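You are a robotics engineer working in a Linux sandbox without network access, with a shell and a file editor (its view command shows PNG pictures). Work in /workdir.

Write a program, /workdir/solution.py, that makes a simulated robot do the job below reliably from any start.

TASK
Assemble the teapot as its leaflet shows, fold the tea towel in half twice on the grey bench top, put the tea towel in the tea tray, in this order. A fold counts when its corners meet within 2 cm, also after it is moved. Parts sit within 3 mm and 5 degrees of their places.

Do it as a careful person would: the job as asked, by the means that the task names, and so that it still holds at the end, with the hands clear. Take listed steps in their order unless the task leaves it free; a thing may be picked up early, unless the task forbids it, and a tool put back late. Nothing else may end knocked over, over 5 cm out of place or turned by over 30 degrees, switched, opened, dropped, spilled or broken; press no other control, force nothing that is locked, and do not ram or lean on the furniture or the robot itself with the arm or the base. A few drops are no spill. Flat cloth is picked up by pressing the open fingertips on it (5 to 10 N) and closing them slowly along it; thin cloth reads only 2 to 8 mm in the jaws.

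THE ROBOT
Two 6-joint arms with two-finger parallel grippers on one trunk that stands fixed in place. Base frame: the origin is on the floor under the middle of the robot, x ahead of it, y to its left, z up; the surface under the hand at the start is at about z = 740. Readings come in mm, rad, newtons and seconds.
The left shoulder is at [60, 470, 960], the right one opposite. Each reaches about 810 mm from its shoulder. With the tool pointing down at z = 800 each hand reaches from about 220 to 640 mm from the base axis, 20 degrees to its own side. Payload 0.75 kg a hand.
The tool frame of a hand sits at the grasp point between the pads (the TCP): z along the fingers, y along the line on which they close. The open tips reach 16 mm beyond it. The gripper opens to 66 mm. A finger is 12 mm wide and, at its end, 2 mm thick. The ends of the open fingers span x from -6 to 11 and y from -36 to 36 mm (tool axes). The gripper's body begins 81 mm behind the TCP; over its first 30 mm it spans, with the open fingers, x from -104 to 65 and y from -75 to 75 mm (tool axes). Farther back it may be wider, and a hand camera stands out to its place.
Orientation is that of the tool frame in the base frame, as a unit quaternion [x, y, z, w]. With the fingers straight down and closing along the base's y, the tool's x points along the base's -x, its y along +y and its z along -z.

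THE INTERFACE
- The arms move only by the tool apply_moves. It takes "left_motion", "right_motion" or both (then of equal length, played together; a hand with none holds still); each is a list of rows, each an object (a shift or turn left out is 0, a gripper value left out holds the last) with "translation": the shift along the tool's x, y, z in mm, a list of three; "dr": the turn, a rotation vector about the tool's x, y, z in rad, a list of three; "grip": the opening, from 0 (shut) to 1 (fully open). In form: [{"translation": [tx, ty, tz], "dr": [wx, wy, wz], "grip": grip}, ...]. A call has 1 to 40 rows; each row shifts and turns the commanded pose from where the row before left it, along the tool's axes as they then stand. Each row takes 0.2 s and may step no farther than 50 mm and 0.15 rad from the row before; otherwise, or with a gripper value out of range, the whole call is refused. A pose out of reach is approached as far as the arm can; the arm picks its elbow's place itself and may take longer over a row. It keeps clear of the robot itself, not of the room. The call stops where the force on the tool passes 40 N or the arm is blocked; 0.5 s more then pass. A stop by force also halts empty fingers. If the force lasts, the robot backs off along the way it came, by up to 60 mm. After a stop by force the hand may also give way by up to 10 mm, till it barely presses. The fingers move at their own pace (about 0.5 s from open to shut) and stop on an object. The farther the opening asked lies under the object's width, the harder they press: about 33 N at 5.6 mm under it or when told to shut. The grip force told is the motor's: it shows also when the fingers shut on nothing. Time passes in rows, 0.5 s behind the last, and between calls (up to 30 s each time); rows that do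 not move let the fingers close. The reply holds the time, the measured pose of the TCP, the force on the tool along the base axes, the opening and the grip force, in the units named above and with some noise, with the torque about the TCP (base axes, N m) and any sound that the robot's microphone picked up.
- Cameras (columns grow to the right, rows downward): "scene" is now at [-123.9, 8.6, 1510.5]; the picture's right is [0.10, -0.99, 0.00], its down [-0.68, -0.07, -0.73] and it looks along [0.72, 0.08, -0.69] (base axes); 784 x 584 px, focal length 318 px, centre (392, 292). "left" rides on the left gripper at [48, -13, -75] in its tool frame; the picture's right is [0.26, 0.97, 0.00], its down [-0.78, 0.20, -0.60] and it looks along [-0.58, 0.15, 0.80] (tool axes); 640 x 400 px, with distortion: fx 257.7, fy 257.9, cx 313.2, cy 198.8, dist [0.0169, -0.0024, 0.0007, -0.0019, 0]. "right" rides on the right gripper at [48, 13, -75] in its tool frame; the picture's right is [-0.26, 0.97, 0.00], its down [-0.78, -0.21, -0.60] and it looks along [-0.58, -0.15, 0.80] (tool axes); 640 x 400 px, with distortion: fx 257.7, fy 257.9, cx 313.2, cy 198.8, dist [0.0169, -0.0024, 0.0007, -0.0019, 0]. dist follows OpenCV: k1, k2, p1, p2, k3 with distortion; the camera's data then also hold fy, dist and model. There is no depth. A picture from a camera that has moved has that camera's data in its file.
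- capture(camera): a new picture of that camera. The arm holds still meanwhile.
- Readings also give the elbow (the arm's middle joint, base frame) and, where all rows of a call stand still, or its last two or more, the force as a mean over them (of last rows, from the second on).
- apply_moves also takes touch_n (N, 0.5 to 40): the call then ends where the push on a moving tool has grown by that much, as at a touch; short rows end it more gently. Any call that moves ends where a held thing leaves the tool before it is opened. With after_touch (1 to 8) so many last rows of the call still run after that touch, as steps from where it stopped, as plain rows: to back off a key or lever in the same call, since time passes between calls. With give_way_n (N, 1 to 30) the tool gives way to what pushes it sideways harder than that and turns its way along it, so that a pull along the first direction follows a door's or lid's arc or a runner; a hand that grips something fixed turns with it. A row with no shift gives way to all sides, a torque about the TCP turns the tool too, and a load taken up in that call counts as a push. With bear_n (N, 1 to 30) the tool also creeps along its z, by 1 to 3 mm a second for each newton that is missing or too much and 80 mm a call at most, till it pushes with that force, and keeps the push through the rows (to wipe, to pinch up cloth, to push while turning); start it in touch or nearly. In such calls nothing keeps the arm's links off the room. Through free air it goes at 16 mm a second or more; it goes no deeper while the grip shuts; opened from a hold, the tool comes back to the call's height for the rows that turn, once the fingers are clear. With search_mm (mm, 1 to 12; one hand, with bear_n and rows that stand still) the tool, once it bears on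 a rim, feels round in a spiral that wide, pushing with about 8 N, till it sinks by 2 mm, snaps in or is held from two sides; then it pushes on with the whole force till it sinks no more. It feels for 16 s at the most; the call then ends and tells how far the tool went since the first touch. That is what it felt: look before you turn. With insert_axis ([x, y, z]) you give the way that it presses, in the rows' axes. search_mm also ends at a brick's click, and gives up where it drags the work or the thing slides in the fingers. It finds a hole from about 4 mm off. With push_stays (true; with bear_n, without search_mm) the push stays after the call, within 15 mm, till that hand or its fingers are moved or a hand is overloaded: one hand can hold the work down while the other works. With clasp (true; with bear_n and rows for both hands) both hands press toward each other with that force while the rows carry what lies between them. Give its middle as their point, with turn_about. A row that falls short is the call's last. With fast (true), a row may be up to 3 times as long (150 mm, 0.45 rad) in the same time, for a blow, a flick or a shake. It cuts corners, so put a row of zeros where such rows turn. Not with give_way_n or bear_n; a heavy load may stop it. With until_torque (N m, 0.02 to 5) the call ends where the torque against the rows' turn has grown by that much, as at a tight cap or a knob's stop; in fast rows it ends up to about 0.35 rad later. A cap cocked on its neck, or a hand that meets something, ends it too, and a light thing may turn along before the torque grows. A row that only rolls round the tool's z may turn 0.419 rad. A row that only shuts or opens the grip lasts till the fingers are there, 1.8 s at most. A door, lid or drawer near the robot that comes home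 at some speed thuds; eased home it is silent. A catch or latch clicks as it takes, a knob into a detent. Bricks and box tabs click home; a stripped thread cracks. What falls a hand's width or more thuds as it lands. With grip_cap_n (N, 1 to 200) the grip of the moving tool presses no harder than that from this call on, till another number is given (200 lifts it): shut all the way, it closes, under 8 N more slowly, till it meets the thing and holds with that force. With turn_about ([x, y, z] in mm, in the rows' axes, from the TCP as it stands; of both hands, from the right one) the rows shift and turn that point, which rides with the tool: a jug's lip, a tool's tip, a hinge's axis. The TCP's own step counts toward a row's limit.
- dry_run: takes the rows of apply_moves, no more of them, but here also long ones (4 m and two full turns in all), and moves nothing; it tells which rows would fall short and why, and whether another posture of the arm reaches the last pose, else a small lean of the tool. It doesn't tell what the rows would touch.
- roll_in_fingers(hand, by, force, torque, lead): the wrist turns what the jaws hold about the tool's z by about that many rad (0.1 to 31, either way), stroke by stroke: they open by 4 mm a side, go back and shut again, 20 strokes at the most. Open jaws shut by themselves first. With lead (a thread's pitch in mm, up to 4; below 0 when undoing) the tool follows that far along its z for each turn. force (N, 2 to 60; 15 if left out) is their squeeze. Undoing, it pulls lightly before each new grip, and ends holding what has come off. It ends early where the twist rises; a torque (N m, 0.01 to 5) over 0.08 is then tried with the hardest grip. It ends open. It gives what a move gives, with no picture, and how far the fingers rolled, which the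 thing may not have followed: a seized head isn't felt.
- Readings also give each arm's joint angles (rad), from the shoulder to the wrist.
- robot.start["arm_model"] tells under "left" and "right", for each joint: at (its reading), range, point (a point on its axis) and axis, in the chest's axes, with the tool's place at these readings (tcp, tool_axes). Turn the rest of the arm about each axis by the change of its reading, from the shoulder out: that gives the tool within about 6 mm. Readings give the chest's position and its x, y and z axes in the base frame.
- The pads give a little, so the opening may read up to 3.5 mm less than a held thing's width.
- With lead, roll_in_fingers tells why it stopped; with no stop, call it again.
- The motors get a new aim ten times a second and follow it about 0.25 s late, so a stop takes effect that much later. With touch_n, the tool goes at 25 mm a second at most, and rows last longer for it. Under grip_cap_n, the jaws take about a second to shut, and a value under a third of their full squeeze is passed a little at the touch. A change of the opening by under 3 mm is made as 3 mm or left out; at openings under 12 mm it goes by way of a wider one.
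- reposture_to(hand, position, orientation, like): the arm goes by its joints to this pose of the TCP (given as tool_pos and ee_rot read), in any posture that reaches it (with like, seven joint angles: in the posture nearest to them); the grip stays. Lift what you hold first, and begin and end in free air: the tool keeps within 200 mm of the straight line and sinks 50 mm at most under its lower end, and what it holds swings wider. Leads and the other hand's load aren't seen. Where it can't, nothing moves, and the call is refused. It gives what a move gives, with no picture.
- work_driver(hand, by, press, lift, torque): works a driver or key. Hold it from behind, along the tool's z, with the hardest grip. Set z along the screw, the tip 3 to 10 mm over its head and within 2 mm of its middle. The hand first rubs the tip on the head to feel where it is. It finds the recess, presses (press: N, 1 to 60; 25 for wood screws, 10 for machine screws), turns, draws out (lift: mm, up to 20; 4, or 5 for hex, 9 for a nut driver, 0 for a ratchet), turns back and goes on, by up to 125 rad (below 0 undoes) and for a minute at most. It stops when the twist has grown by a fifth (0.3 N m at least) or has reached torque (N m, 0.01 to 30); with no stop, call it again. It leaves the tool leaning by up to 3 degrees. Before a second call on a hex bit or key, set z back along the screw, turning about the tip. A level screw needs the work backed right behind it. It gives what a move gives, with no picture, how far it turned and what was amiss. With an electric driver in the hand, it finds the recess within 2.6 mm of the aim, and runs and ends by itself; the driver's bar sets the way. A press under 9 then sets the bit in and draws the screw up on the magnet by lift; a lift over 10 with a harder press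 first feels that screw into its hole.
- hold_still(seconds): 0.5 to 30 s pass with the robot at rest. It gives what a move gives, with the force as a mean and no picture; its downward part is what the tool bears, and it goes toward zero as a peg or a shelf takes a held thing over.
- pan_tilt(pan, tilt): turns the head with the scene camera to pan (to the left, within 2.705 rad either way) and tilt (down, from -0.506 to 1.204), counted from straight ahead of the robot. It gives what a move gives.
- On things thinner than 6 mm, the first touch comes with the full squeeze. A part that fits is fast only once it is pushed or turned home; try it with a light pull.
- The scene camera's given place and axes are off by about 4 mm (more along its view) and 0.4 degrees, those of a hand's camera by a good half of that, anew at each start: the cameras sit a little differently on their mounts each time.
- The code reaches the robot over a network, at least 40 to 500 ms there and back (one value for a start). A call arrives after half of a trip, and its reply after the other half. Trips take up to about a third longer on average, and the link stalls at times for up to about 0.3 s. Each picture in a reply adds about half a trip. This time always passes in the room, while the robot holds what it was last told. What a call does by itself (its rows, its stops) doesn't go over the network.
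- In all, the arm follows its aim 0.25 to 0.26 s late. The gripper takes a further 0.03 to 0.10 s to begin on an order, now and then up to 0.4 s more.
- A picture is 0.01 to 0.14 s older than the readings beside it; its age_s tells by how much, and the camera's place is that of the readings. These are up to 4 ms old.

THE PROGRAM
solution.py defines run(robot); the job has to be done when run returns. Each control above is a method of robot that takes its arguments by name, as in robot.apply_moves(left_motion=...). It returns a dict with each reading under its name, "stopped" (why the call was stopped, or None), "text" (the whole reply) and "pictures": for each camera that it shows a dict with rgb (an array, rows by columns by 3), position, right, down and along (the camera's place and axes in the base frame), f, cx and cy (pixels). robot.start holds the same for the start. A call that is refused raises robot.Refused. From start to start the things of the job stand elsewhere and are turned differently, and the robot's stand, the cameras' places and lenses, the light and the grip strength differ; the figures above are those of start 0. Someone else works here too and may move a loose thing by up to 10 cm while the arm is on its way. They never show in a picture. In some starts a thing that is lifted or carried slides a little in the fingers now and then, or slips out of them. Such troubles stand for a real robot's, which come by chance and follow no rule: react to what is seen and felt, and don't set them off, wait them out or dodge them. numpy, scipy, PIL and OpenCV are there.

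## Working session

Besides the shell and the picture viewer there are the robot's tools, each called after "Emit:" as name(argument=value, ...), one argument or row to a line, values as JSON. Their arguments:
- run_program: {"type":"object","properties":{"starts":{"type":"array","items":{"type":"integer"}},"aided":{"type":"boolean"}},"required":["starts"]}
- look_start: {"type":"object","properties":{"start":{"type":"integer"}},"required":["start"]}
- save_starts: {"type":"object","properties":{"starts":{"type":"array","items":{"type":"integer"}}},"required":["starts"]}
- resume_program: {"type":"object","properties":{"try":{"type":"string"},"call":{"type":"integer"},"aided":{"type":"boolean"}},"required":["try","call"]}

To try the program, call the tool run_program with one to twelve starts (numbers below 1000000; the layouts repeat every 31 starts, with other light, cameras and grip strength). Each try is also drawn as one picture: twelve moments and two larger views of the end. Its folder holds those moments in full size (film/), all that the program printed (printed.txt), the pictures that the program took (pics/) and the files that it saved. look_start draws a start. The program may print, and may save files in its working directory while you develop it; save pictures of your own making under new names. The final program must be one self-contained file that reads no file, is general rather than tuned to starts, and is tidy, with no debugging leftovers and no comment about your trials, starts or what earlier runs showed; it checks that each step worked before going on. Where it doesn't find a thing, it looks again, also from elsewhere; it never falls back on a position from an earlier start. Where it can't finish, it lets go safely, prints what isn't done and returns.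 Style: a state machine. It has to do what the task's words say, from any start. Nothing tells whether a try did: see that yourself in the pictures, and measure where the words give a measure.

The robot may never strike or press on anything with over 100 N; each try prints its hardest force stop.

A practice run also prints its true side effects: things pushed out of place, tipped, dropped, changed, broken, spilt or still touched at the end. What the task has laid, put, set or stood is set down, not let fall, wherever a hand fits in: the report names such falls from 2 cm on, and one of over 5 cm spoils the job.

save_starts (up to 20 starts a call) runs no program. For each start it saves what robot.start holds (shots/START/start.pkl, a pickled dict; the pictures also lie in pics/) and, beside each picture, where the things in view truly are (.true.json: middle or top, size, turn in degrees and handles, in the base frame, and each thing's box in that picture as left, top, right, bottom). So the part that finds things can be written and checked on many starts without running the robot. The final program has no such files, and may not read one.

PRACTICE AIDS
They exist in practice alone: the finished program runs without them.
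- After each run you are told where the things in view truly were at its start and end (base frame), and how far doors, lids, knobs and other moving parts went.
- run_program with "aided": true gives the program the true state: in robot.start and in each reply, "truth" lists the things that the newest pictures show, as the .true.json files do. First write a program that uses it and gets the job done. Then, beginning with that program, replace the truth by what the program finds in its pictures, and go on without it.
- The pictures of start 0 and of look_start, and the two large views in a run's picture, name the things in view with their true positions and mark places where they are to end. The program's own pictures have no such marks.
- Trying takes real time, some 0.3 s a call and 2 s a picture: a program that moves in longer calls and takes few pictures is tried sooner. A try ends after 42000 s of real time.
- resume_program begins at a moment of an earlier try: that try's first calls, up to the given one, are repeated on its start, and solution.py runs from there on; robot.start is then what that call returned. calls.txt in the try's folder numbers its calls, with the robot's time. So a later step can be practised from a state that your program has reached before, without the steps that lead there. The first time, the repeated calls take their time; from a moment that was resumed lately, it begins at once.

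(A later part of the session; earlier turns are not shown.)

View /tmp/a.png

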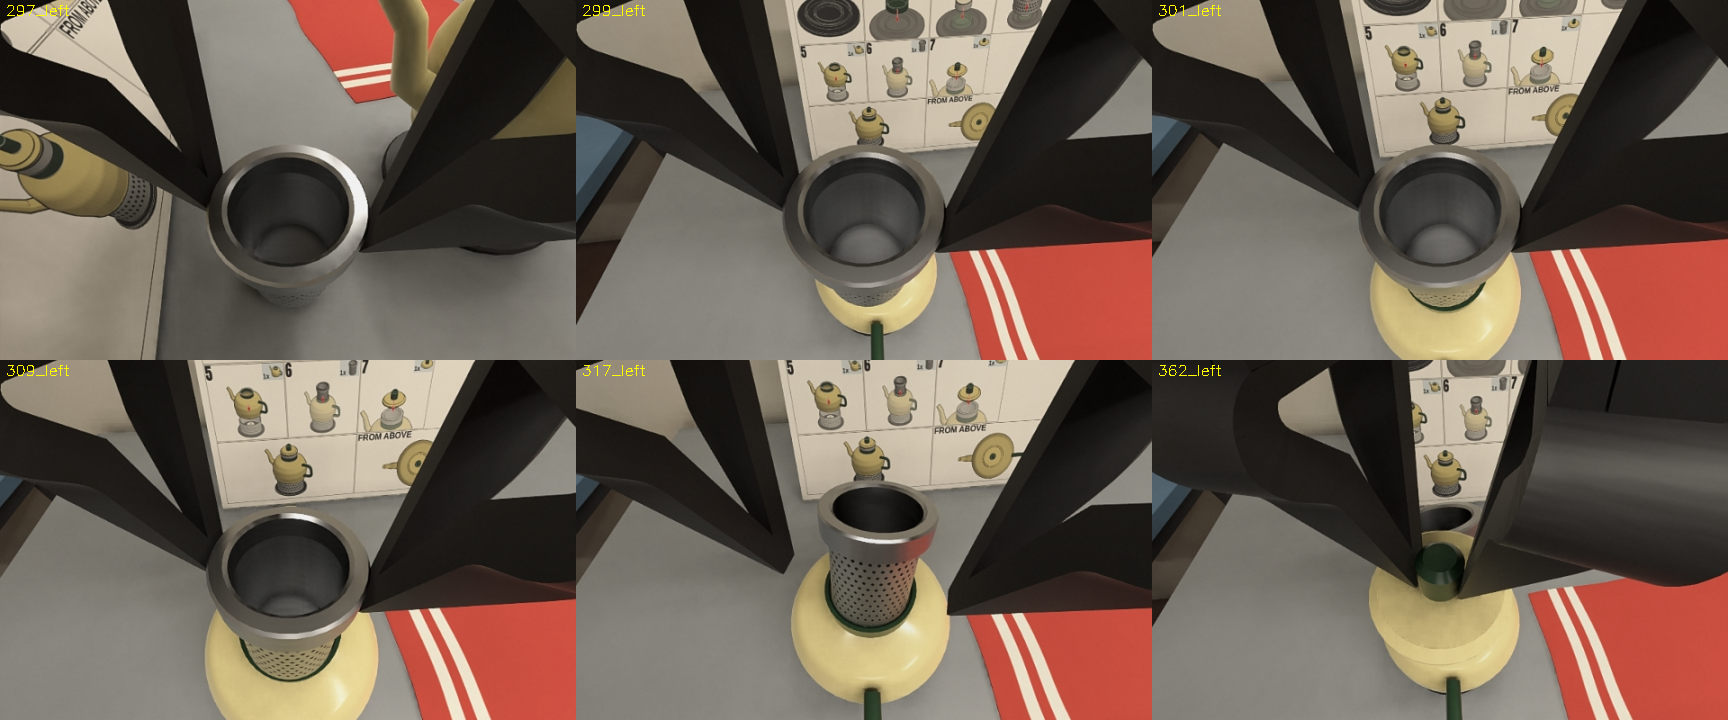

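```bash
cd /workdir && wc -l src/*.py solution.py && cat src/75_assembly.py
```

```text
    65 src/00_head.py
   254 src/10_arm.py
   133 src/20_view.py
   207 src/30_parts.py
    65 src/40_calib.py
   212 src/50_bench.py
    57 src/60_grasp.py
   115 src/70_worker.py
   391 src/75_assembly.py
   104 src/80_cloth.py
   172 src/82_handwork.py
   338 src/85_folding.py
   166 src/90_job.py
  2245 solution.py
  4524 total
# ---------------------------------------------------------------- assembling the teapot

class Assembly:
    """Puts the teapot together on its base, part by part."""

    def __init__(self, worker):
        self.worker, self.bench = worker, worker.bench
        self.built = [BASE]
        self.part = DISH            # the part in hand, or about to be taken
        self.arm = None             # the arm that handles it
        self.axes = None            # the tool's axes for taking it and for putting it down
        self.seen = None            # the last sighting of it from close by
        self.hold = None            # its foot and axes in the tool frame
        self.goal = None            # where it is to stand, unless that is its seat
        self.mouth = None           # the middle of its seat, as seen in one picture with the part

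    @property
    def builder(self):
        return self.worker.nearer_arm(self.bench.feet[BASE])

    @property
    def seat(self):
        fit = FITS[self.part]
        # The play in the seat is used to keep the stack over the middle of the base.
        socket, base = self.bench.feet[fit.socket if fit.socket in self.built else BASE], self.bench.feet[BASE]
        off = at_height(socket - base, 0)
        return at_height(socket - off * min(1.1 / (length(off) + 1e-6), 1), base[2] + fit.seat)

    @property
    def landmark(self):
        """The part by which the stack is best recognised."""
        return [part for part in self.built if part.radius > 40][-1]

    def sighting(self, view, part, reach, screens=None):
        poses = self.bench.poses
        return Sighting(view, part, poses[part], {**poses, **(screens or {})}).search(reach)

    def shift_stack(self, foot):
        shift = at_height(foot - self.bench.feet[self.landmark], 0)
        self.bench.feet.update({part: self.bench.feet[part] + shift for part in self.built})

    def look_for(self, scene, part):
        """The part as the scene camera shows it: near its last place, or else anywhere on the bench."""
        seen = self.sighting(scene, part, 3).refine()
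        if seen.merit < GOOD_MATCH:
            seen = self.bench.scan(scene, part, self.bench.feet[part][2] if part in self.built else BENCH)
        dbg("around", part.name, seen.merit, seen.foot, seen.tilt / DEG, bearing(seen.axes[:, 2]) / DEG, dbg_true(part))  #DBG
        if seen.merit < GOOD_MATCH:
            raise StepFailed(f"the {part.name} is not to be seen")
        return seen

    def find_stack(self, scene):
        foot = self.look_for(scene, self.landmark).foot
        if length(foot - self.bench.feet[self.landmark]) > 7:
            self.shift_stack(foot)
        self.bench.handle = handle_bearing(scene, self.bench.feet[TEAPOT])

    def note_standing(self, seen):
        if seen.part is self.part and length(seen.foot - self.seat) < 20:
            self.bench.note(seen.part, self.seat, UPRIGHT)
        else:
            seen = Sighting(seen.view, seen.part, (self.bench.on_top(seen.foot), UPRIGHT)).search(3).refine()
            self.bench.note(seen.part, seen.foot, seen.axes)

    def find_fallen(self, scene):
        """Find the strainer, the one part that is tall enough to tip over and roll away."""
        spot = self.bench.find_stray(scene, self.worker.first_scene, STRAINER)
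        seen = likeliest(scene, STRAINER, [(pose, 1) for pose in fallen_poses(spot, 24)], 5, 40, self.bench.poses)
        dbg("fallen", seen.merit, seen.foot, seen.tilt / DEG, bearing(seen.axes[:, 2]) / DEG, dbg_true(STRAINER))  #DBG
        if seen.merit < FAIR_MATCH:
            raise StepFailed("the strainer is not to be seen")
        self.bench.note(STRAINER, seen.foot, seen.axes)

    def find_hidden(self, part):
        """Look with the hands' cameras where the part was, and where the teapot hides the bench from the head."""
        worker, feet, found = self.worker, self.bench.feet, []

        def plausible(seen):
            return seen.merit > 0.5 and seen.distance < 560 and all(
                length((seen.foot - foot)[:2]) > part.radius + other.radius - 8
                for other, foot in feet.items() if other is not part)

        worker.grip(worker.arms, MAX_OPENING)
        for spot in (feet[part], feet[TEAPOT] + 130 * direction(bearing(feet[TEAPOT]))):
            arm = worker.nearer_arm(spot)
            for picture, joints in worker.survey_pictures(arm, [at_height(spot, BENCH)], 35 * DEG):
                found.append(self.bench.scan(View(picture, arm, joints), part))
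        dbg("hidden", part.name, [(round(s.merit, 2), s.foot, plausible(s)) for s in found], dbg_true(part))  #DBG
        if not any(map(plausible, found)):
            raise StepFailed(f"the {part.name} is not to be seen")
        self.note_standing(max(filter(plausible, found), key=lambda seen: seen.merit))

    def find_loose(self, scene, part):
        """Find a part that stands in sight, has fallen over or is hidden."""
        with suppress(StepFailed):
            return self.note_standing(self.look_for(scene, part))
        if part is STRAINER:
            with suppress(StepFailed):
                return self.find_fallen(scene)
        return self.find_hidden(part)

    def look_around(self, scene):
        """Find the stack and the loose parts anew, beginning with what may hide the others."""
        if TEAPOT not in self.built:
            self.find_loose(scene, TEAPOT)
        self.find_stack(scene)
        for part in (RING, DISH, TEALIGHT, LID, STRAINER):
            if part not in self.built:
                self.find_loose(scene, part)

    def check_complete(self, scene):
        self.find_stack(scene)
        if length(self.look_for(scene, LID).foot - self.bench.feet[LID]) > 12:
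            raise StepFailed("the lid is not on the teapot")

    def holds(self, arm, start, end, onto):
        """The cost and the tool axes at both ends for taking the part from one place to another."""
        part, bench = self.part, self.bench
        around, beside = bench.obstacles(part, *(onto if start[2] > BENCH + 4 else [])), bench.obstacles(part, *onto)
        best = np.inf, None, None
        for lean in LEANS:
            if 2 * lean / DEG > best[0]:
                break
            across = bench.handle + np.array([90, -90]) * DEG if part is TEAPOT else None
            cost, pick = best_hold(arm, part, start, lean, around, across)
            if pick is not None:
                # With handle and spout in line with the robot, the teapot leaves most room beside it.
                favourite = -arm.sign * 90 * DEG if part is TEAPOT else None
                more, place = best_hold(arm, part, end, lean, beside, favourite=favourite)
                if cost + more < best[0]:
                    best = cost + more, pick, place
        return best

    def hemmed_in(self, part):
        """Whether the teapot, once it stands on the warmer, would leave the hand little room at this part."""
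        foot, base = self.bench.feet[part], self.bench.feet[BASE]
        teapot = [base + FITS[TEAPOT].seat * UP + surface(TEAPOT, handle) for handle in (0, np.pi)]
        obstacles = np.concatenate([self.bench.obstacles(part, TEAPOT), *teapot])
        return length(foot - base) < 220 and all(best_hold(self.builder, part, foot, lean, obstacles)[0] > 35
                                                 for lean in LEANS)

    def handy_spots(self):
        """Free spots for the part, those that suit the builder first."""
        spots = [spot for spot in self.bench.open_spots(80, self.part)
                 if abs(spot[1]) < 250 and length(spot - self.bench.feet[BASE]) > 230]
        return sorted(spots, key=lambda spot: abs(length((spot - self.builder.shoulder)[:2]) - 520) + 0.1 * spot[0])

    def plan(self):
        """Choose the part, the arm and the hold: straight to the seat, or else to a spot that suits the builder."""
        due = PARTS[len(self.built)]
        self.part = next(filter(self.hemmed_in, (STRAINER, LID)), due) if due is TEAPOT else due
        if self.part in self.bench.fallen:
            return self.plan_righting()
        self.arm, self.goal, foot, cost = self.builder, None, self.bench.feet[self.part], np.inf
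        if self.part is due:
            cost, *self.axes = self.holds(self.arm, foot, self.seat, self.built)
            if cost < 100 or length(foot - self.seat) < 20 and cost < np.inf:
                return
        giver = self.worker.nearer_arm(foot)
        for spot in self.handy_spots():
            first, *axes = self.holds(giver, foot, spot, [])
            if first < cost and self.holds(self.builder, spot, self.seat, self.built)[0] < min(cost, 120):
                self.arm, self.goal, self.axes = giver, spot, axes
                return
        if cost == np.inf:
            raise StepFailed(f"no hand can take the {self.part.name} to its place")

    def plan_righting(self):
        """Choose a hold on the fallen strainer that leans toward its foot, so that a turn of the wrist stands it up.

        Where there is none, the strainer is first laid down on a better spot.
        """
        pose, obstacles, holds = self.bench.poses[STRAINER], self.bench.obstacles(STRAINER), []
        for arm, way, lean, roll in product(self.worker.arms, (1, -1), np.arange(-45, 61, 5) * DEG,
                                            np.arange(-40, 41, 20) * DEG):
            pick = rot(roll * pose[1][:, 2]) @ tool_axes(bearing(-way * pose[1][:, 2]), way * lean)
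            cost = hold_cost(arm, STRAINER, collar_grasp(pose, pick), obstacles) + 100 * (lean < 0)
            if cost < np.inf:
                holds.append((cost + (abs(lean - FALLEN / 2) + abs(roll)) / DEG, arm, pick, way, lean))
        holds.sort(key=lambda hold: hold[0])
        for (_, arm, pick, way, lean), spot in product(holds, self.handy_spots()[:25]):
            turn = np.clip(lean + 45 * DEG, 60 * DEG, FALLEN) if lean >= 0 else 0
            for aside in (0, 30, -30, 60, -60, 90, -90) if turn or way > 0 else (135, -135, 105, -105, 75, -75):
                place = tool_axes(bearing(spot - arm.shoulder) + aside * DEG, way * (lean - turn))
                landing = on_edge(spot, place @ pick.T @ pose[1])
                if hold_cost(arm, STRAINER, collar_grasp(landing, place), obstacles) < 20:
                    self.arm, self.goal, self.axes = arm, spot, [pick, place]
                    return
        raise StepFailed("no hand can stand the strainer up")

    def unseated_poses(self):
        """The ways in which the part may rest on the rim of its seat: level, or with one side sunk in."""
        depth = min(FITS[self.part].depth, 9)
        angle = depth / (2 * self.part.section[1, 0])
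        return [(self.seat + depth * UP, UPRIGHT),
                *((self.seat + depth / 2 * UP, rot(angle * direction(k * 45 * DEG))) for k in range(8))]

    def find_part(self, reach):
        """The part as the hand's camera sees it, where it should be."""
        (foot, axes), view = self.bench.poses[self.part], self.worker.hand_view(self.arm)
        middle, guesses = foot + self.part.height / 2 * axes[:, 2], [((foot, UPRIGHT), 1)]
        if self.part in self.bench.fallen:
            spot = self.bench.on_top(middle)
            guesses = [(pose, 1) for pose in ((spot, UPRIGHT), *fallen_poses(spot, 60))]
        elif length((foot - self.seat)[:2]) < 20:
            guesses = [((self.seat, UPRIGHT), 1)] + [(pose, 0.9) for pose in self.unseated_poses()]
        seen = likeliest(view, self.part, guesses, reach, 25, self.bench.poses)
        dbg("seen", self.part.name, seen.merit, seen.foot, seen.tilt / DEG, bearing(seen.axes[:, 2]) / DEG, dbg_true(self.part))  #DBG
        if seen.merit < (FAIR_MATCH if length(seen.middle - middle) < 8 else GOOD_MATCH):
            raise StepFailed(f"the {self.part.name} is not where it was")
        self.bench.note(self.part, seen.foot, seen.axes)
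        self.seen = seen

    def holding(self):
        return self.hold is not None and self.arm.opening > max(FITS[self.part].width - 6, 1.0)

    def over_seat(self):
        """Whether the hand is where a part that left it would have dropped onto its seat."""
        point, axes = self.arm.pose
        return self.hold is not None and length((point + axes @ self.hold[0] - self.seat)[:2]) < 15

    def check_hold(self, slides=(2.5, 5, 8), swings=(-6, 6, -13, 13)):
        """See that the part is in the fingers, and how far it has slid or swung in them."""
        if not self.holding():
            raise StepFailed(f"the {self.part.name} is not in the fingers")
        view = self.worker.hand_view(self.arm)
        seen, axes = as_held(view, self.part, self.hold, slides, swings), view.tool[1]
        dbg("hold", self.part.name, self.arm.opening, seen.merit, seen.foot, seen.tilt / DEG, (seen.foot - view.tool[0]) @ axes - self.hold[0], dbg_true(self.part))  #DBG
        if seen.merit > FAIR_MATCH:
            self.hold = (seen.foot - view.tool[0]) @ axes, axes.T @ seen.axes
        return seen

    def approach(self):
        """Look at the part from close by; returns whether it lies the way that the hold was planned for."""
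        worker, arm, part = self.worker, self.arm, self.part
        dbg("plan", part.name, arm.side, self.goal, [(round(bearing(-a[:, 0]) / DEG), round(np.arcsin(-a[2, 0]) / DEG)) for a in self.axes])  #DBG
        worker.park(*(other for other in worker.arms if other is not arm))
        worker.grip([arm], MAX_OPENING, grip_cap_n=FITS[part].squeeze)
        pose = self.bench.poses[part]
        worker.travel(arm, vantage(self.grasp(pose)))
        self.find_part(30)
        return length(self.seen.axes[:, 2] - pose[1][:, 2]) < (8 if part in self.bench.fallen else 30) * DEG

    def grasp(self, pose):
        """The hand's pose on the part in this pose. The fingertips stay above the rim of the seat."""
        fit, (foot, axes) = FITS[self.part], pose
        if self.part in self.bench.fallen:
            return collar_grasp(pose, self.axes[0])
        if length((foot - self.seat)[:2]) < 20:
            foot = at_height(foot, max(foot[2], self.seat[2] + fit.depth + 1.5 - fit.tips))
        return grasp_pose(self.arm, self.part, foot + fit.tips * (axes[:, 2] - UP), self.axes[0])

    def pick(self):
        worker, arm, seen, fit = self.worker, self.arm, self.seen, FITS[self.part]
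        grasp = self.grasp((seen.foot, seen.axes))
        worker.grip([arm], fit.gap)
        clear = raised(grasp, self.part.height - fit.tips + 5)
        worker.move(arm, raised(clear, 18), raised(clear, 8), step=12)
        worker.settle(arm, clear, 1.5, 4)
        worker.settle(arm, grasp, 1.2, 4)
        worker.grip([arm], *np.linspace(fit.gap, fit.width, 4)[1:], 0, grip_cap_n=fit.squeeze)
        point, axes = arm.pose
        foot, axis = (seen.foot - point) @ axes, seen.axes[:, 2] @ axes
        squared = rot(np.cross(axis, unit(axis * [1, 0, 1])))   # The jaws centre the part and square it up.
        self.hold = np.array([foot[0], -arm.sign * fit.aside, foot[2]]), squared @ axes.T @ seen.axes
        worker.shift(arm, (14 + fit.depth * (seen.foot[2] > BENCH + 4)) * UP, step=6)
        self.check_hold()

    def holding_at(self, foot):
        """The pose that has the held part upright on this point; the fallen strainer rocks upright by itself."""
        axes = self.axes[1]
        if self.part in self.bench.fallen:
            foot = on_edge(foot, axes @ self.hold[1])[0]
        else:
            axes = rot(np.cross(axes @ self.hold[1][:, 2], UP)) @ axes
        return foot - axes @ self.hold[0], axes

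    def carry_to(self, pose):
        load = self.hold[0] + surface(self.part, self.bench.handle) @ self.hold[1].T
        self.worker.travel(self.arm, pose, self.part, load, step=20)

    def carry(self):
        """Take the part over its seat, and see on the way whether the stack still stands where it did."""
        arm, fit = self.arm, FITS[self.part]
        above = raised(self.holding_at(self.seat), fit.depth + 20)
        back, aside = unit(at_height(above[1][:, 0], 0)), above[1][:, 1]
        obstacles = self.bench.obstacles(self.part)
        shifts = [30 * back + 30 * UP, 150 * back, 110 * aside + 40 * UP, -110 * aside + 40 * UP, 200 * back + 80 * UP]
        for shift in shifts[self.part is TEAPOT:]:
            pose = above[0] + shift, above[1]
            if arm.reaches(pose) and room(arm, pose, arm.opening, obstacles) > 15:
                self.carry_to(pose)
                held = self.check_hold()
                seen = self.sighting(held.view, self.landmark, 30, {self.part: (held.foot, held.axes)}).refine()
                dbg("stack?", seen.merit, seen.share, seen.foot - self.bench.feet[self.landmark])  #DBG
                if seen.merit > 0.35:
                    if length(seen.foot - self.bench.feet[self.landmark]) > 3.5 or fit.socket is BASE:
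                        self.shift_stack(seen.foot)
                    self.mouth = at_height(seen.foot, self.seat[2])
                    self.carry_to(raised(self.holding_at(self.seat), fit.depth + 20))
                    return
        raise StepFailed(f"the {self.landmark.name} is not where it was")

    def release(self, foot):
        worker, arm, fit = self.worker, self.arm, FITS[self.part]
        with suppress(StepFailed):      # Fingers that open against the rim of the seat are already off the part.
            worker.grip([arm], fit.width + 4, min(fit.width + 14, MAX_OPENING))
        self.bench.note(self.part, foot, arm.pose[1] @ self.hold[1])
        self.hold = None
        if self.part is TEAPOT:
            self.bench.handle += bearing(self.axes[1][:, 0]) - bearing(self.axes[0][:, 0])
        point, axes = arm.pose
        worker.shift(arm, 25 * UP, step=6)
        worker.grip([arm], MAX_OPENING)
        worker.move(arm, vantage((point + fit.aside * (0.5 * UP - arm.sign * axes[:, 1]), axes)))

    def set_down(self):
        """Stand the part on the spot from which it is to be taken anew."""
        self.carry_to(raised(self.holding_at(self.goal), 18))
        self.check_hold()
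        with suppress(StepFailed):      # A stop this low means that the part already rests on something.
            self.worker.move(self.arm, self.holding_at(self.goal), step=4)
        self.release(self.goal)

    def put_back(self):
        """Stand the held part on the free spot that is nearest to where it came from."""
        bench, lean = self.bench, np.arcsin(-self.axes[1][2, 0])
        headings = [bearing(-self.axes[0][:, 0])] if self.part is TEAPOT else None
        spots = bench.open_spots(self.part.radius + 40, self.part)
        for spot in sorted(spots, key=lambda spot: length(spot - bench.feet[self.part])):
            axes = best_hold(self.arm, self.part, spot, lean, bench.obstacles(self.part), headings)[1]
            if axes is not None:
                self.goal, self.axes[1] = spot, axes
                return self.set_down()
        raise StepFailed(f"there is no spot to put the {self.part.name} down")

    def enter(self, foot, height, radius):
        """Lower the part to a height over this point; if it rests on the rim, circle until it finds the mouth.

        Returns how much too high it has stayed.
        """
        worker, arm = self.worker, self.arm
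        point, axes = inside = raised(self.holding_at(foot), height)
        worker.settle(arm, raised(inside, FITS[self.part].depth + 3 - height), 1.0, 5)
        worker.move(arm, inside, step=2)
        dbg("lowered", arm.pose[0] - point, height, arm.force)  #DBG
        if arm.pose[0][2] > point[2] + 2:
            worker.follow({arm: [(point + radius * min(4 - 4 * t, 1) * direction(6 * np.pi * t), axes)
                                 for t in np.linspace(0, 1, 22)]})
            dbg("circled", arm.pose[0] - point, arm.force)  #DBG
        return arm.pose[0][2] - point[2]

    def insert(self, radius):
        """Lower the part into its seat as far as the fingers may follow; returns whether it was let go there."""
        worker, arm, fit = self.worker, self.arm, FITS[self.part]
        self.check_hold(swings=())      # The rim below could be taken for the foot of a part that has swung.
        home, cocked = self.holding_at(self.seat), False
        lowest = max(self.seat[2] + fit.depth + 0.5 - tips_of(home)[2] + 6 * abs(home[1][2, 0]), 0)
        if self.part is STRAINER:
            # The teapot's mouth has no lead-in, and where the foot catches on it the strainer swings in the fingers.
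            excess = self.enter(self.mouth, fit.depth - 7, radius)
            cocked = self.check_hold((), np.outer((-1, 1), np.arange(3, 22, 3)).ravel()).tilt > 5 * DEG
            entered = excess < 2.5 and not cocked
            if entered:
                worker.settle(arm, raised(home, fit.depth - 18), 4, 4)
                worker.settle(arm, raised(home, lowest), 4, 5)
        else:
            entered = self.enter(self.seat, lowest, radius) < (2.5 if radius < 2 else 14 - lowest)
        if entered:
            self.release(self.seat)
        else:
            worker.move(arm, raised(home, fit.depth + 20), step=4)
        if cocked:
            raise StepFailed("the strainer has swung in the fingers")
        return entered

    def check_seat(self):
        """Whether the part was seen to sit level in its seat; if so, it counts as built."""
        part, seen = self.part, self.seen
        if length(seen.foot - self.seat) > 20:
            return False
        if self.landmark is BASE:
            base = self.sighting(seen.view, BASE, 8).refine()
            if base.merit > GOOD_MATCH:
                self.shift_stack(base.foot)
        dbg("SEATED", part.name, seen.merit, seen.foot - self.seat, seen.tilt / DEG, dbg_true(part), dbg_true(FITS[part].socket))  #DBG
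        if seen.tilt > 2.5 * DEG or abs(seen.foot[2] - self.seat[2]) > 2 or length(seen.foot - self.seat) > 5:
            return False
        self.bench.feet[part] = at_height(seen.foot, self.seat[2])
        self.built.append(part)
        return True
```

```bash
cd /workdir && cat src/00_head.py src/10_arm.py
```

```text
"""Assemble the teapot, fold the tea towel twice and lay it in the tea tray.

The robot first finds everything with its cameras and calibrates both arms on what it sees and touches.
Job, at the end of this file, is the state machine; the sections before it hold what its states use.
Lengths are in mm and angles in rad, in the robot's base frame unless said otherwise.
"""
from collections import namedtuple
from contextlib import suppress
from itertools import product, takewhile

import cv2
import numpy as np
from scipy.optimize import least_squares
from scipy.spatial import cKDTree
from scipy.spatial.transform import Rotation

DEG = np.pi / 180
BENCH = 740.0
UP = np.array([0.0, 0.0, 1.0])


class StepFailed(Exception):
    """A step did not come out as it should."""


def rot(vector):
    return Rotation.from_rotvec(vector).as_matrix()


def rot_y(angle):
    c, s = np.cos(angle), np.sin(angle)
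    return np.array([[c, 0, s], [0, 1, 0], [-s, 0, c]])


def rot_z(angle):
    c, s = np.cos(angle), np.sin(angle)
    return np.array([[c, -s, 0], [s, c, 0], [0, 0, 1]])


def rotvec(matrix):
    return Rotation.from_matrix(matrix).as_rotvec()


def length(vector):
    return np.linalg.norm(vector, axis=-1)


def unit(vector):
    return vector / (length(vector)[..., None] + 1e-12)


def at_height(point, z):
    return np.array([point[0], point[1], z], float)


def bearing(vector):
    return np.arctan2(vector[1], vector[0])


def direction(angle):
    return np.array([np.cos(angle), np.sin(angle), 0.0])


def wrap(angle, period=2 * np.pi):
    return (angle + period / 2) % period - period / 2
# ---------------------------------------------------------------- arms

UPPER_ARM, FOREARM, HAND = 305.85, 300.0, 199.7
MAX_OPENING = 66.0
FINGERTIP = np.array([3.5, 0.0, 16.0])
TOOL_DOWN = np.diag([-1.0, 1.0, -1.0])
CAMERA_MOUNT = {"left": ([47.72, -12.53, -76.33], [-0.5437, -0.4186, 1.2640]),
                "right": ([48.93, 12.48, -74.88], [-0.4482, -0.5821, 1.7588])}


class Arm:
    """Kinematics, calibration and friction state of one arm. A pose is (point, axes)."""

    def __init__(self, side):
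        self.side = side
        self.sign = 1 if side == "left" else -1
        self.shoulder = self.given_shoulder = np.array([60.0, 470.0 * self.sign, 960.0])
        self.rest = np.array([230.0, 660.0 * self.sign, 1060.0])     # out of the scene camera's way
        self.stand = np.eye(3)      # how the arm is tilted on its shoulder
        self.mount = (np.array(CAMERA_MOUNT[side][0]), rot(CAMERA_MOUNT[side][1]))
        self.joints = np.zeros(6)   # as the motors read them
        self.offset = np.zeros(6)   # true angle minus reading
        self.slack = np.zeros(6)    # where each aim stands in its friction band, -1 to 1
        self.trend = np.zeros(6)    # which way each joint was last sent, -1 to 1
        self.opening = MAX_OPENING
        self.force = np.zeros(3)

    def chain(self, q):
        """Elbow, wrist, TCP and tool axes at the joint angles q."""
        upper = self.stand @ rot_z(q[0]) @ rot_y(q[1])
        fore = upper @ rot_y(q[2])
        axes = fore @ rot_z(q[3]) @ rot_y(q[4]) @ rot_z(q[5])
        elbow = self.shoulder + UPPER_ARM * upper[:, 2]
        wrist = elbow + FOREARM * fore[:, 2]
        return elbow, wrist, wrist + HAND * axes[:, 2], axes

    def forward(self, q):
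        return self.chain(q)[2:]

    def inverse(self, pose):
        """The joint angles for a pose; toward one that is too far, the elbow still stays a little bent."""
        return self.angles((pose[0] - self.shoulder) @ self.stand, self.stand.T @ pose[1], 20 * DEG)

    @staticmethod
    def angles(point, axes, least_bend=0.0):
        """The joint angles for a pose given in the shoulder's frame."""
        wrist = point - HAND * axes[:, 2]
        cosine = (wrist @ wrist - UPPER_ARM ** 2 - FOREARM ** 2) / (2 * UPPER_ARM * FOREARM)
        elbow = np.arccos(np.clip(cosine, -1, np.cos(least_bend)))
        waist = bearing(wrist)
        shoulder = (np.arctan2(length(wrist[:2]), wrist[2])
                    - np.arctan2(FOREARM * np.sin(elbow), UPPER_ARM + FOREARM * np.cos(elbow)))
        rest = (rot_z(waist) @ rot_y(shoulder + elbow)).T @ axes
        twist = wrap(np.arctan2(rest[1, 2], rest[0, 2]), np.pi)
        rest = rot_z(-twist) @ rest
        return np.array([waist, shoulder, elbow, twist,
                         np.arctan2(rest[0, 2], rest[2, 2]), np.arctan2(rest[1, 0], rest[1, 1])])

    def cramped(self, pose):
        """Whether the hand comes near the arm's own foot or the wrist nearly straight."""
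        return length((pose[0] - self.shoulder)[:2]) < 165 or self.inverse(pose)[4] < 6 * DEG

    def reaches(self, pose, margin=2.0):
        """Whether the pose keeps clear of the joints' ends and of a straight elbow or wrist."""
        q = self.inverse(pose) / DEG
        return (q[1] < 81.3 - margin and 27 < q[2] < 158 and abs(q[3]) < 87 - 6 * margin
                and 5 + 3 * margin < q[4] < 125 - 5 * margin and abs(q[5]) < 166 and not self.cramped(pose))

    @property
    def pose(self):
        return self.forward(self.joints + self.offset)

    @property
    def parked(self):
        return length(self.pose[0] - self.rest) < 30

    def facing(self, point, lean=0.0, roll=0.0):
        """Tool axes pointing down at a point, leaning away from the shoulder."""
        return rot_z(bearing(point - self.shoulder)) @ rot_y(-lean) @ rot_z(roll) @ TOOL_DOWN

    @staticmethod
    def friction(q):
        """Sag under gravity and half the width of the friction band, for each joint."""
        fore, hand = np.sin(q[1] + q[2]), np.sin(q[1] + q[2] + q[4])
        load = np.sin(q[1]) + 0.76 * fore + 0.19 * hand
        sag = np.array([0, 14.2 * load, 9.2 * fore, 0, 5.2 * hand, 0])
        band = np.array([2.2, 4.3 + 6.6 * abs(load), 5.5, 2.1, 2.6, 2.1])
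        return sag / 1000, band / 1000

    def aim(self, q, slack):
        sag, band = self.friction(q)
        return q - sag + slack * band

    def aims(self, path):
        """Joint aims that take the tool along the path, beginning with the present aim."""
        q, goals = self.joints, [self.inverse(pose) - self.offset for pose in path]
        slack = np.where((goals[0] - q) * self.trend > 0, self.trend, self.slack)
        aims = [self.aim(q, slack)]
        for index, goal in enumerate(goals):
            ahead = np.clip(slack + (goal - q) / 0.0005, -1, 1)
            if index == 0:
                aims.append(self.aim(q, slack + 0.8 * (ahead - slack)))
            q, slack = goal, ahead
            aims.append(self.aim(q, slack))
        self.trend = slack
        return np.array(aims)

    def read(self, reply, aim=None):
        """Take in the readings, and work out where the last aim stands in the friction band."""
        side = self.side
        axes = Rotation.from_quat(reply[side + "_ee_rot"]).as_matrix()
        self.joints = self.angles(reply[side + "_tool_pos"] - self.given_shoulder, axes)
        self.opening = reply[side + "_gripper_width"]
        self.force = np.array(reply[side + "_ft_force"])
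        if aim is not None:
            sag, band = self.friction(self.joints)
            self.slack = np.clip((aim - self.joints + sag) / band, -1, 1)

    def line(self, goal, step=30.0, start=None, count=None):
        """Poses along a straight line; the hand turns the way that its wrist allows."""
        point, axes = start = start or self.pose
        change = self.inverse(goal) - self.inverse(start)
        yaw = rotvec(goal[1] @ axes.T)[2]
        yaw += 2 * np.pi * np.round((change[0] - change[5] - yaw) / (2 * np.pi))
        rest = rotvec(rot_z(-yaw) @ goal[1] @ axes.T)
        turn = abs(yaw) + length(rest)
        count = count or int(np.ceil(max(length(goal[0] - point) / step, turn / min(0.12, step / 150), 1)))
        return [(point + (goal[0] - point) * t, rot_z(yaw * t) @ rot(rest * t) @ axes)
                for t in np.arange(1, count + 1) / count]

    def sweep(self, goal, count):
        """Poses on the way to the goal with each joint turning evenly."""
        return [self.forward(q) for q in np.linspace(self.inverse(self.pose), self.inverse(goal), count + 1)[1:]]


def tips_of(pose):
    return pose[0] + pose[1] @ FINGERTIP


def tips_at(point, axes):
    return point - axes @ FINGERTIP, axes


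def raised(pose, height):
    return pose[0] + height * UP, pose[1]


def withdrawn(pose, distance):
    return pose[0] - distance * pose[1][:, 2], pose[1]


def in_step(ways):
    """Each arm's poses, regrouped as goals that hold one pose for every arm."""
    return [dict(zip(ways, poses)) for poses in zip(*ways.values())]


def rows_between(poses):
    return [{"translation": (a[1].T @ (b[0] - a[0])).tolist(), "dr": rotvec(a[1].T @ b[1]).tolist()}
            for a, b in zip(poses, poses[1:])]


class Rig:
    """The robot's motions, in true poses."""

    def __init__(self, robot):
        self.robot = robot
        self.left, self.right = self.arms = Arm("left"), Arm("right")
        for arm in self.arms:
            arm.read(robot.start)

    def play(self, rows, aims=None, **options):
        """One call of apply_moves; aims are the joint aims at which its rows end."""
        reply = self.robot.apply_moves(**{arm.side + "_motion": rows[arm] for arm in rows}, **options)
        dbg_reply(reply, rows, options)  #DBG
        stopped = reply["stopped"]
        for arm in self.arms:
            arm.read(reply, (aims or {}).get(arm))
            if stopped and arm in rows:
                arm.read(reply, arm.joints)
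                arm.trend = arm.slack
        if stopped:
            raise StepFailed(stopped)

    def follow(self, paths, opening=None):
        """Move the arms together along paths of equal length, with the jaws going evenly to an opening if given."""
        aims = {arm: arm.aims(path) for arm, path in paths.items()}
        parts = 1
        for arm in aims:
            rows = rows_between([arm.forward(q) for q in aims[arm]])
            parts = np.maximum(parts, [max(length(np.array(row["translation"])) / 46,
                                           length(np.array(row["dr"])) / 0.14) for row in rows])
        rows = {}
        for arm, coarse in aims.items():
            fine = [coarse[0]]
            for a, b, n in zip(coarse, coarse[1:], np.ceil(parts).astype(int)):
                fine += [a + (b - a) * (k + 1) / n for k in range(n)]
            aims[arm] = fine[1:] + fine[-1:] * 2
            rows[arm] = rows_between([arm.forward(q) for q in fine]) + [{}, {}]
            if opening:
                for row, gap in zip(rows[arm], np.linspace(arm.opening, opening, len(fine))[1:]):
                    row["grip"] = gap / MAX_OPENING
        for first in range(0, len(rows[arm]), 40):
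            batch = slice(first, first + 40)
            self.play({arm: rows[arm][batch] for arm in rows}, {arm: aims[arm][batch][-1] for arm in rows})

    def move(self, arm, *poses, step=30.0, **options):
        """Move one arm in straight lines through the poses."""
        path = [arm.pose]
        for pose in poses:
            path += arm.line(pose, step, path[-1])
        self.follow({arm: path[1:]}, **options)

    def together(self, *goals, step=30.0):
        """Move the arms in step through the goals, each of which holds a pose for every arm."""
        paths = {arm: [arm.pose] for arm in goals[0]}
        for goal in goals:
            count = max(len(arm.line(goal[arm], step, path[-1])) for arm, path in paths.items())
            for arm, path in paths.items():
                path += arm.line(goal[arm], start=path[-1], count=count)
        self.follow({arm: path[1:] for arm, path in paths.items()})

    def shift(self, arm, by, **options):
        point, axes = arm.pose
        self.move(arm, (point + by, axes), **options)

    def settle(self, arm, pose, tolerance=1.0, step=15.0):
        """Move to the pose and correct until the readings agree with it."""
        for _ in range(5):
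            if length(arm.pose[0] - pose[0]) < tolerance:
                break
            self.move(arm, pose, step=step)
            if arm.pose[0][2] > pose[0][2] + 4 and arm.force[2] > 7:
                self.shift(arm, 15 * UP, step=3)
                raise StepFailed(f"the {arm.side} hand has come down on something")

    def press(self, arms, force):
        """Sink in short steps until each hand pushes down with this force; the arms are stiffer close in."""
        for _ in range(14):
            steps = {arm: -UP * max(length((arm.pose[0] - arm.shoulder)[:2]) / 280, 1.2)
                     for arm in arms if arm.force[2] < force}
            if not steps:
                return
            self.play({arm: [{"translation": (step @ arm.pose[1]).tolist()}, {}, {}] for arm, step in steps.items()})
        raise StepFailed("the fingers found nothing to press on")

    def stroke(self, shifts, openings):
        """Shift each hand evenly while its jaws go through these openings."""
        self.play({arm: [{"translation": (shift @ arm.pose[1] / len(openings)).tolist(), "grip": opening / MAX_OPENING}
                         for opening in openings] + [{}, {}] for arm, shift in shifts.items()})

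    def grip(self, arms, *openings, **options):
        """Take the jaws through these openings, in mm."""
        rows = [{"grip": float(np.clip(opening / MAX_OPENING, 0, 1))} for opening in openings] + [{}]
        self.play({arm: rows for arm in arms}, **options)
```

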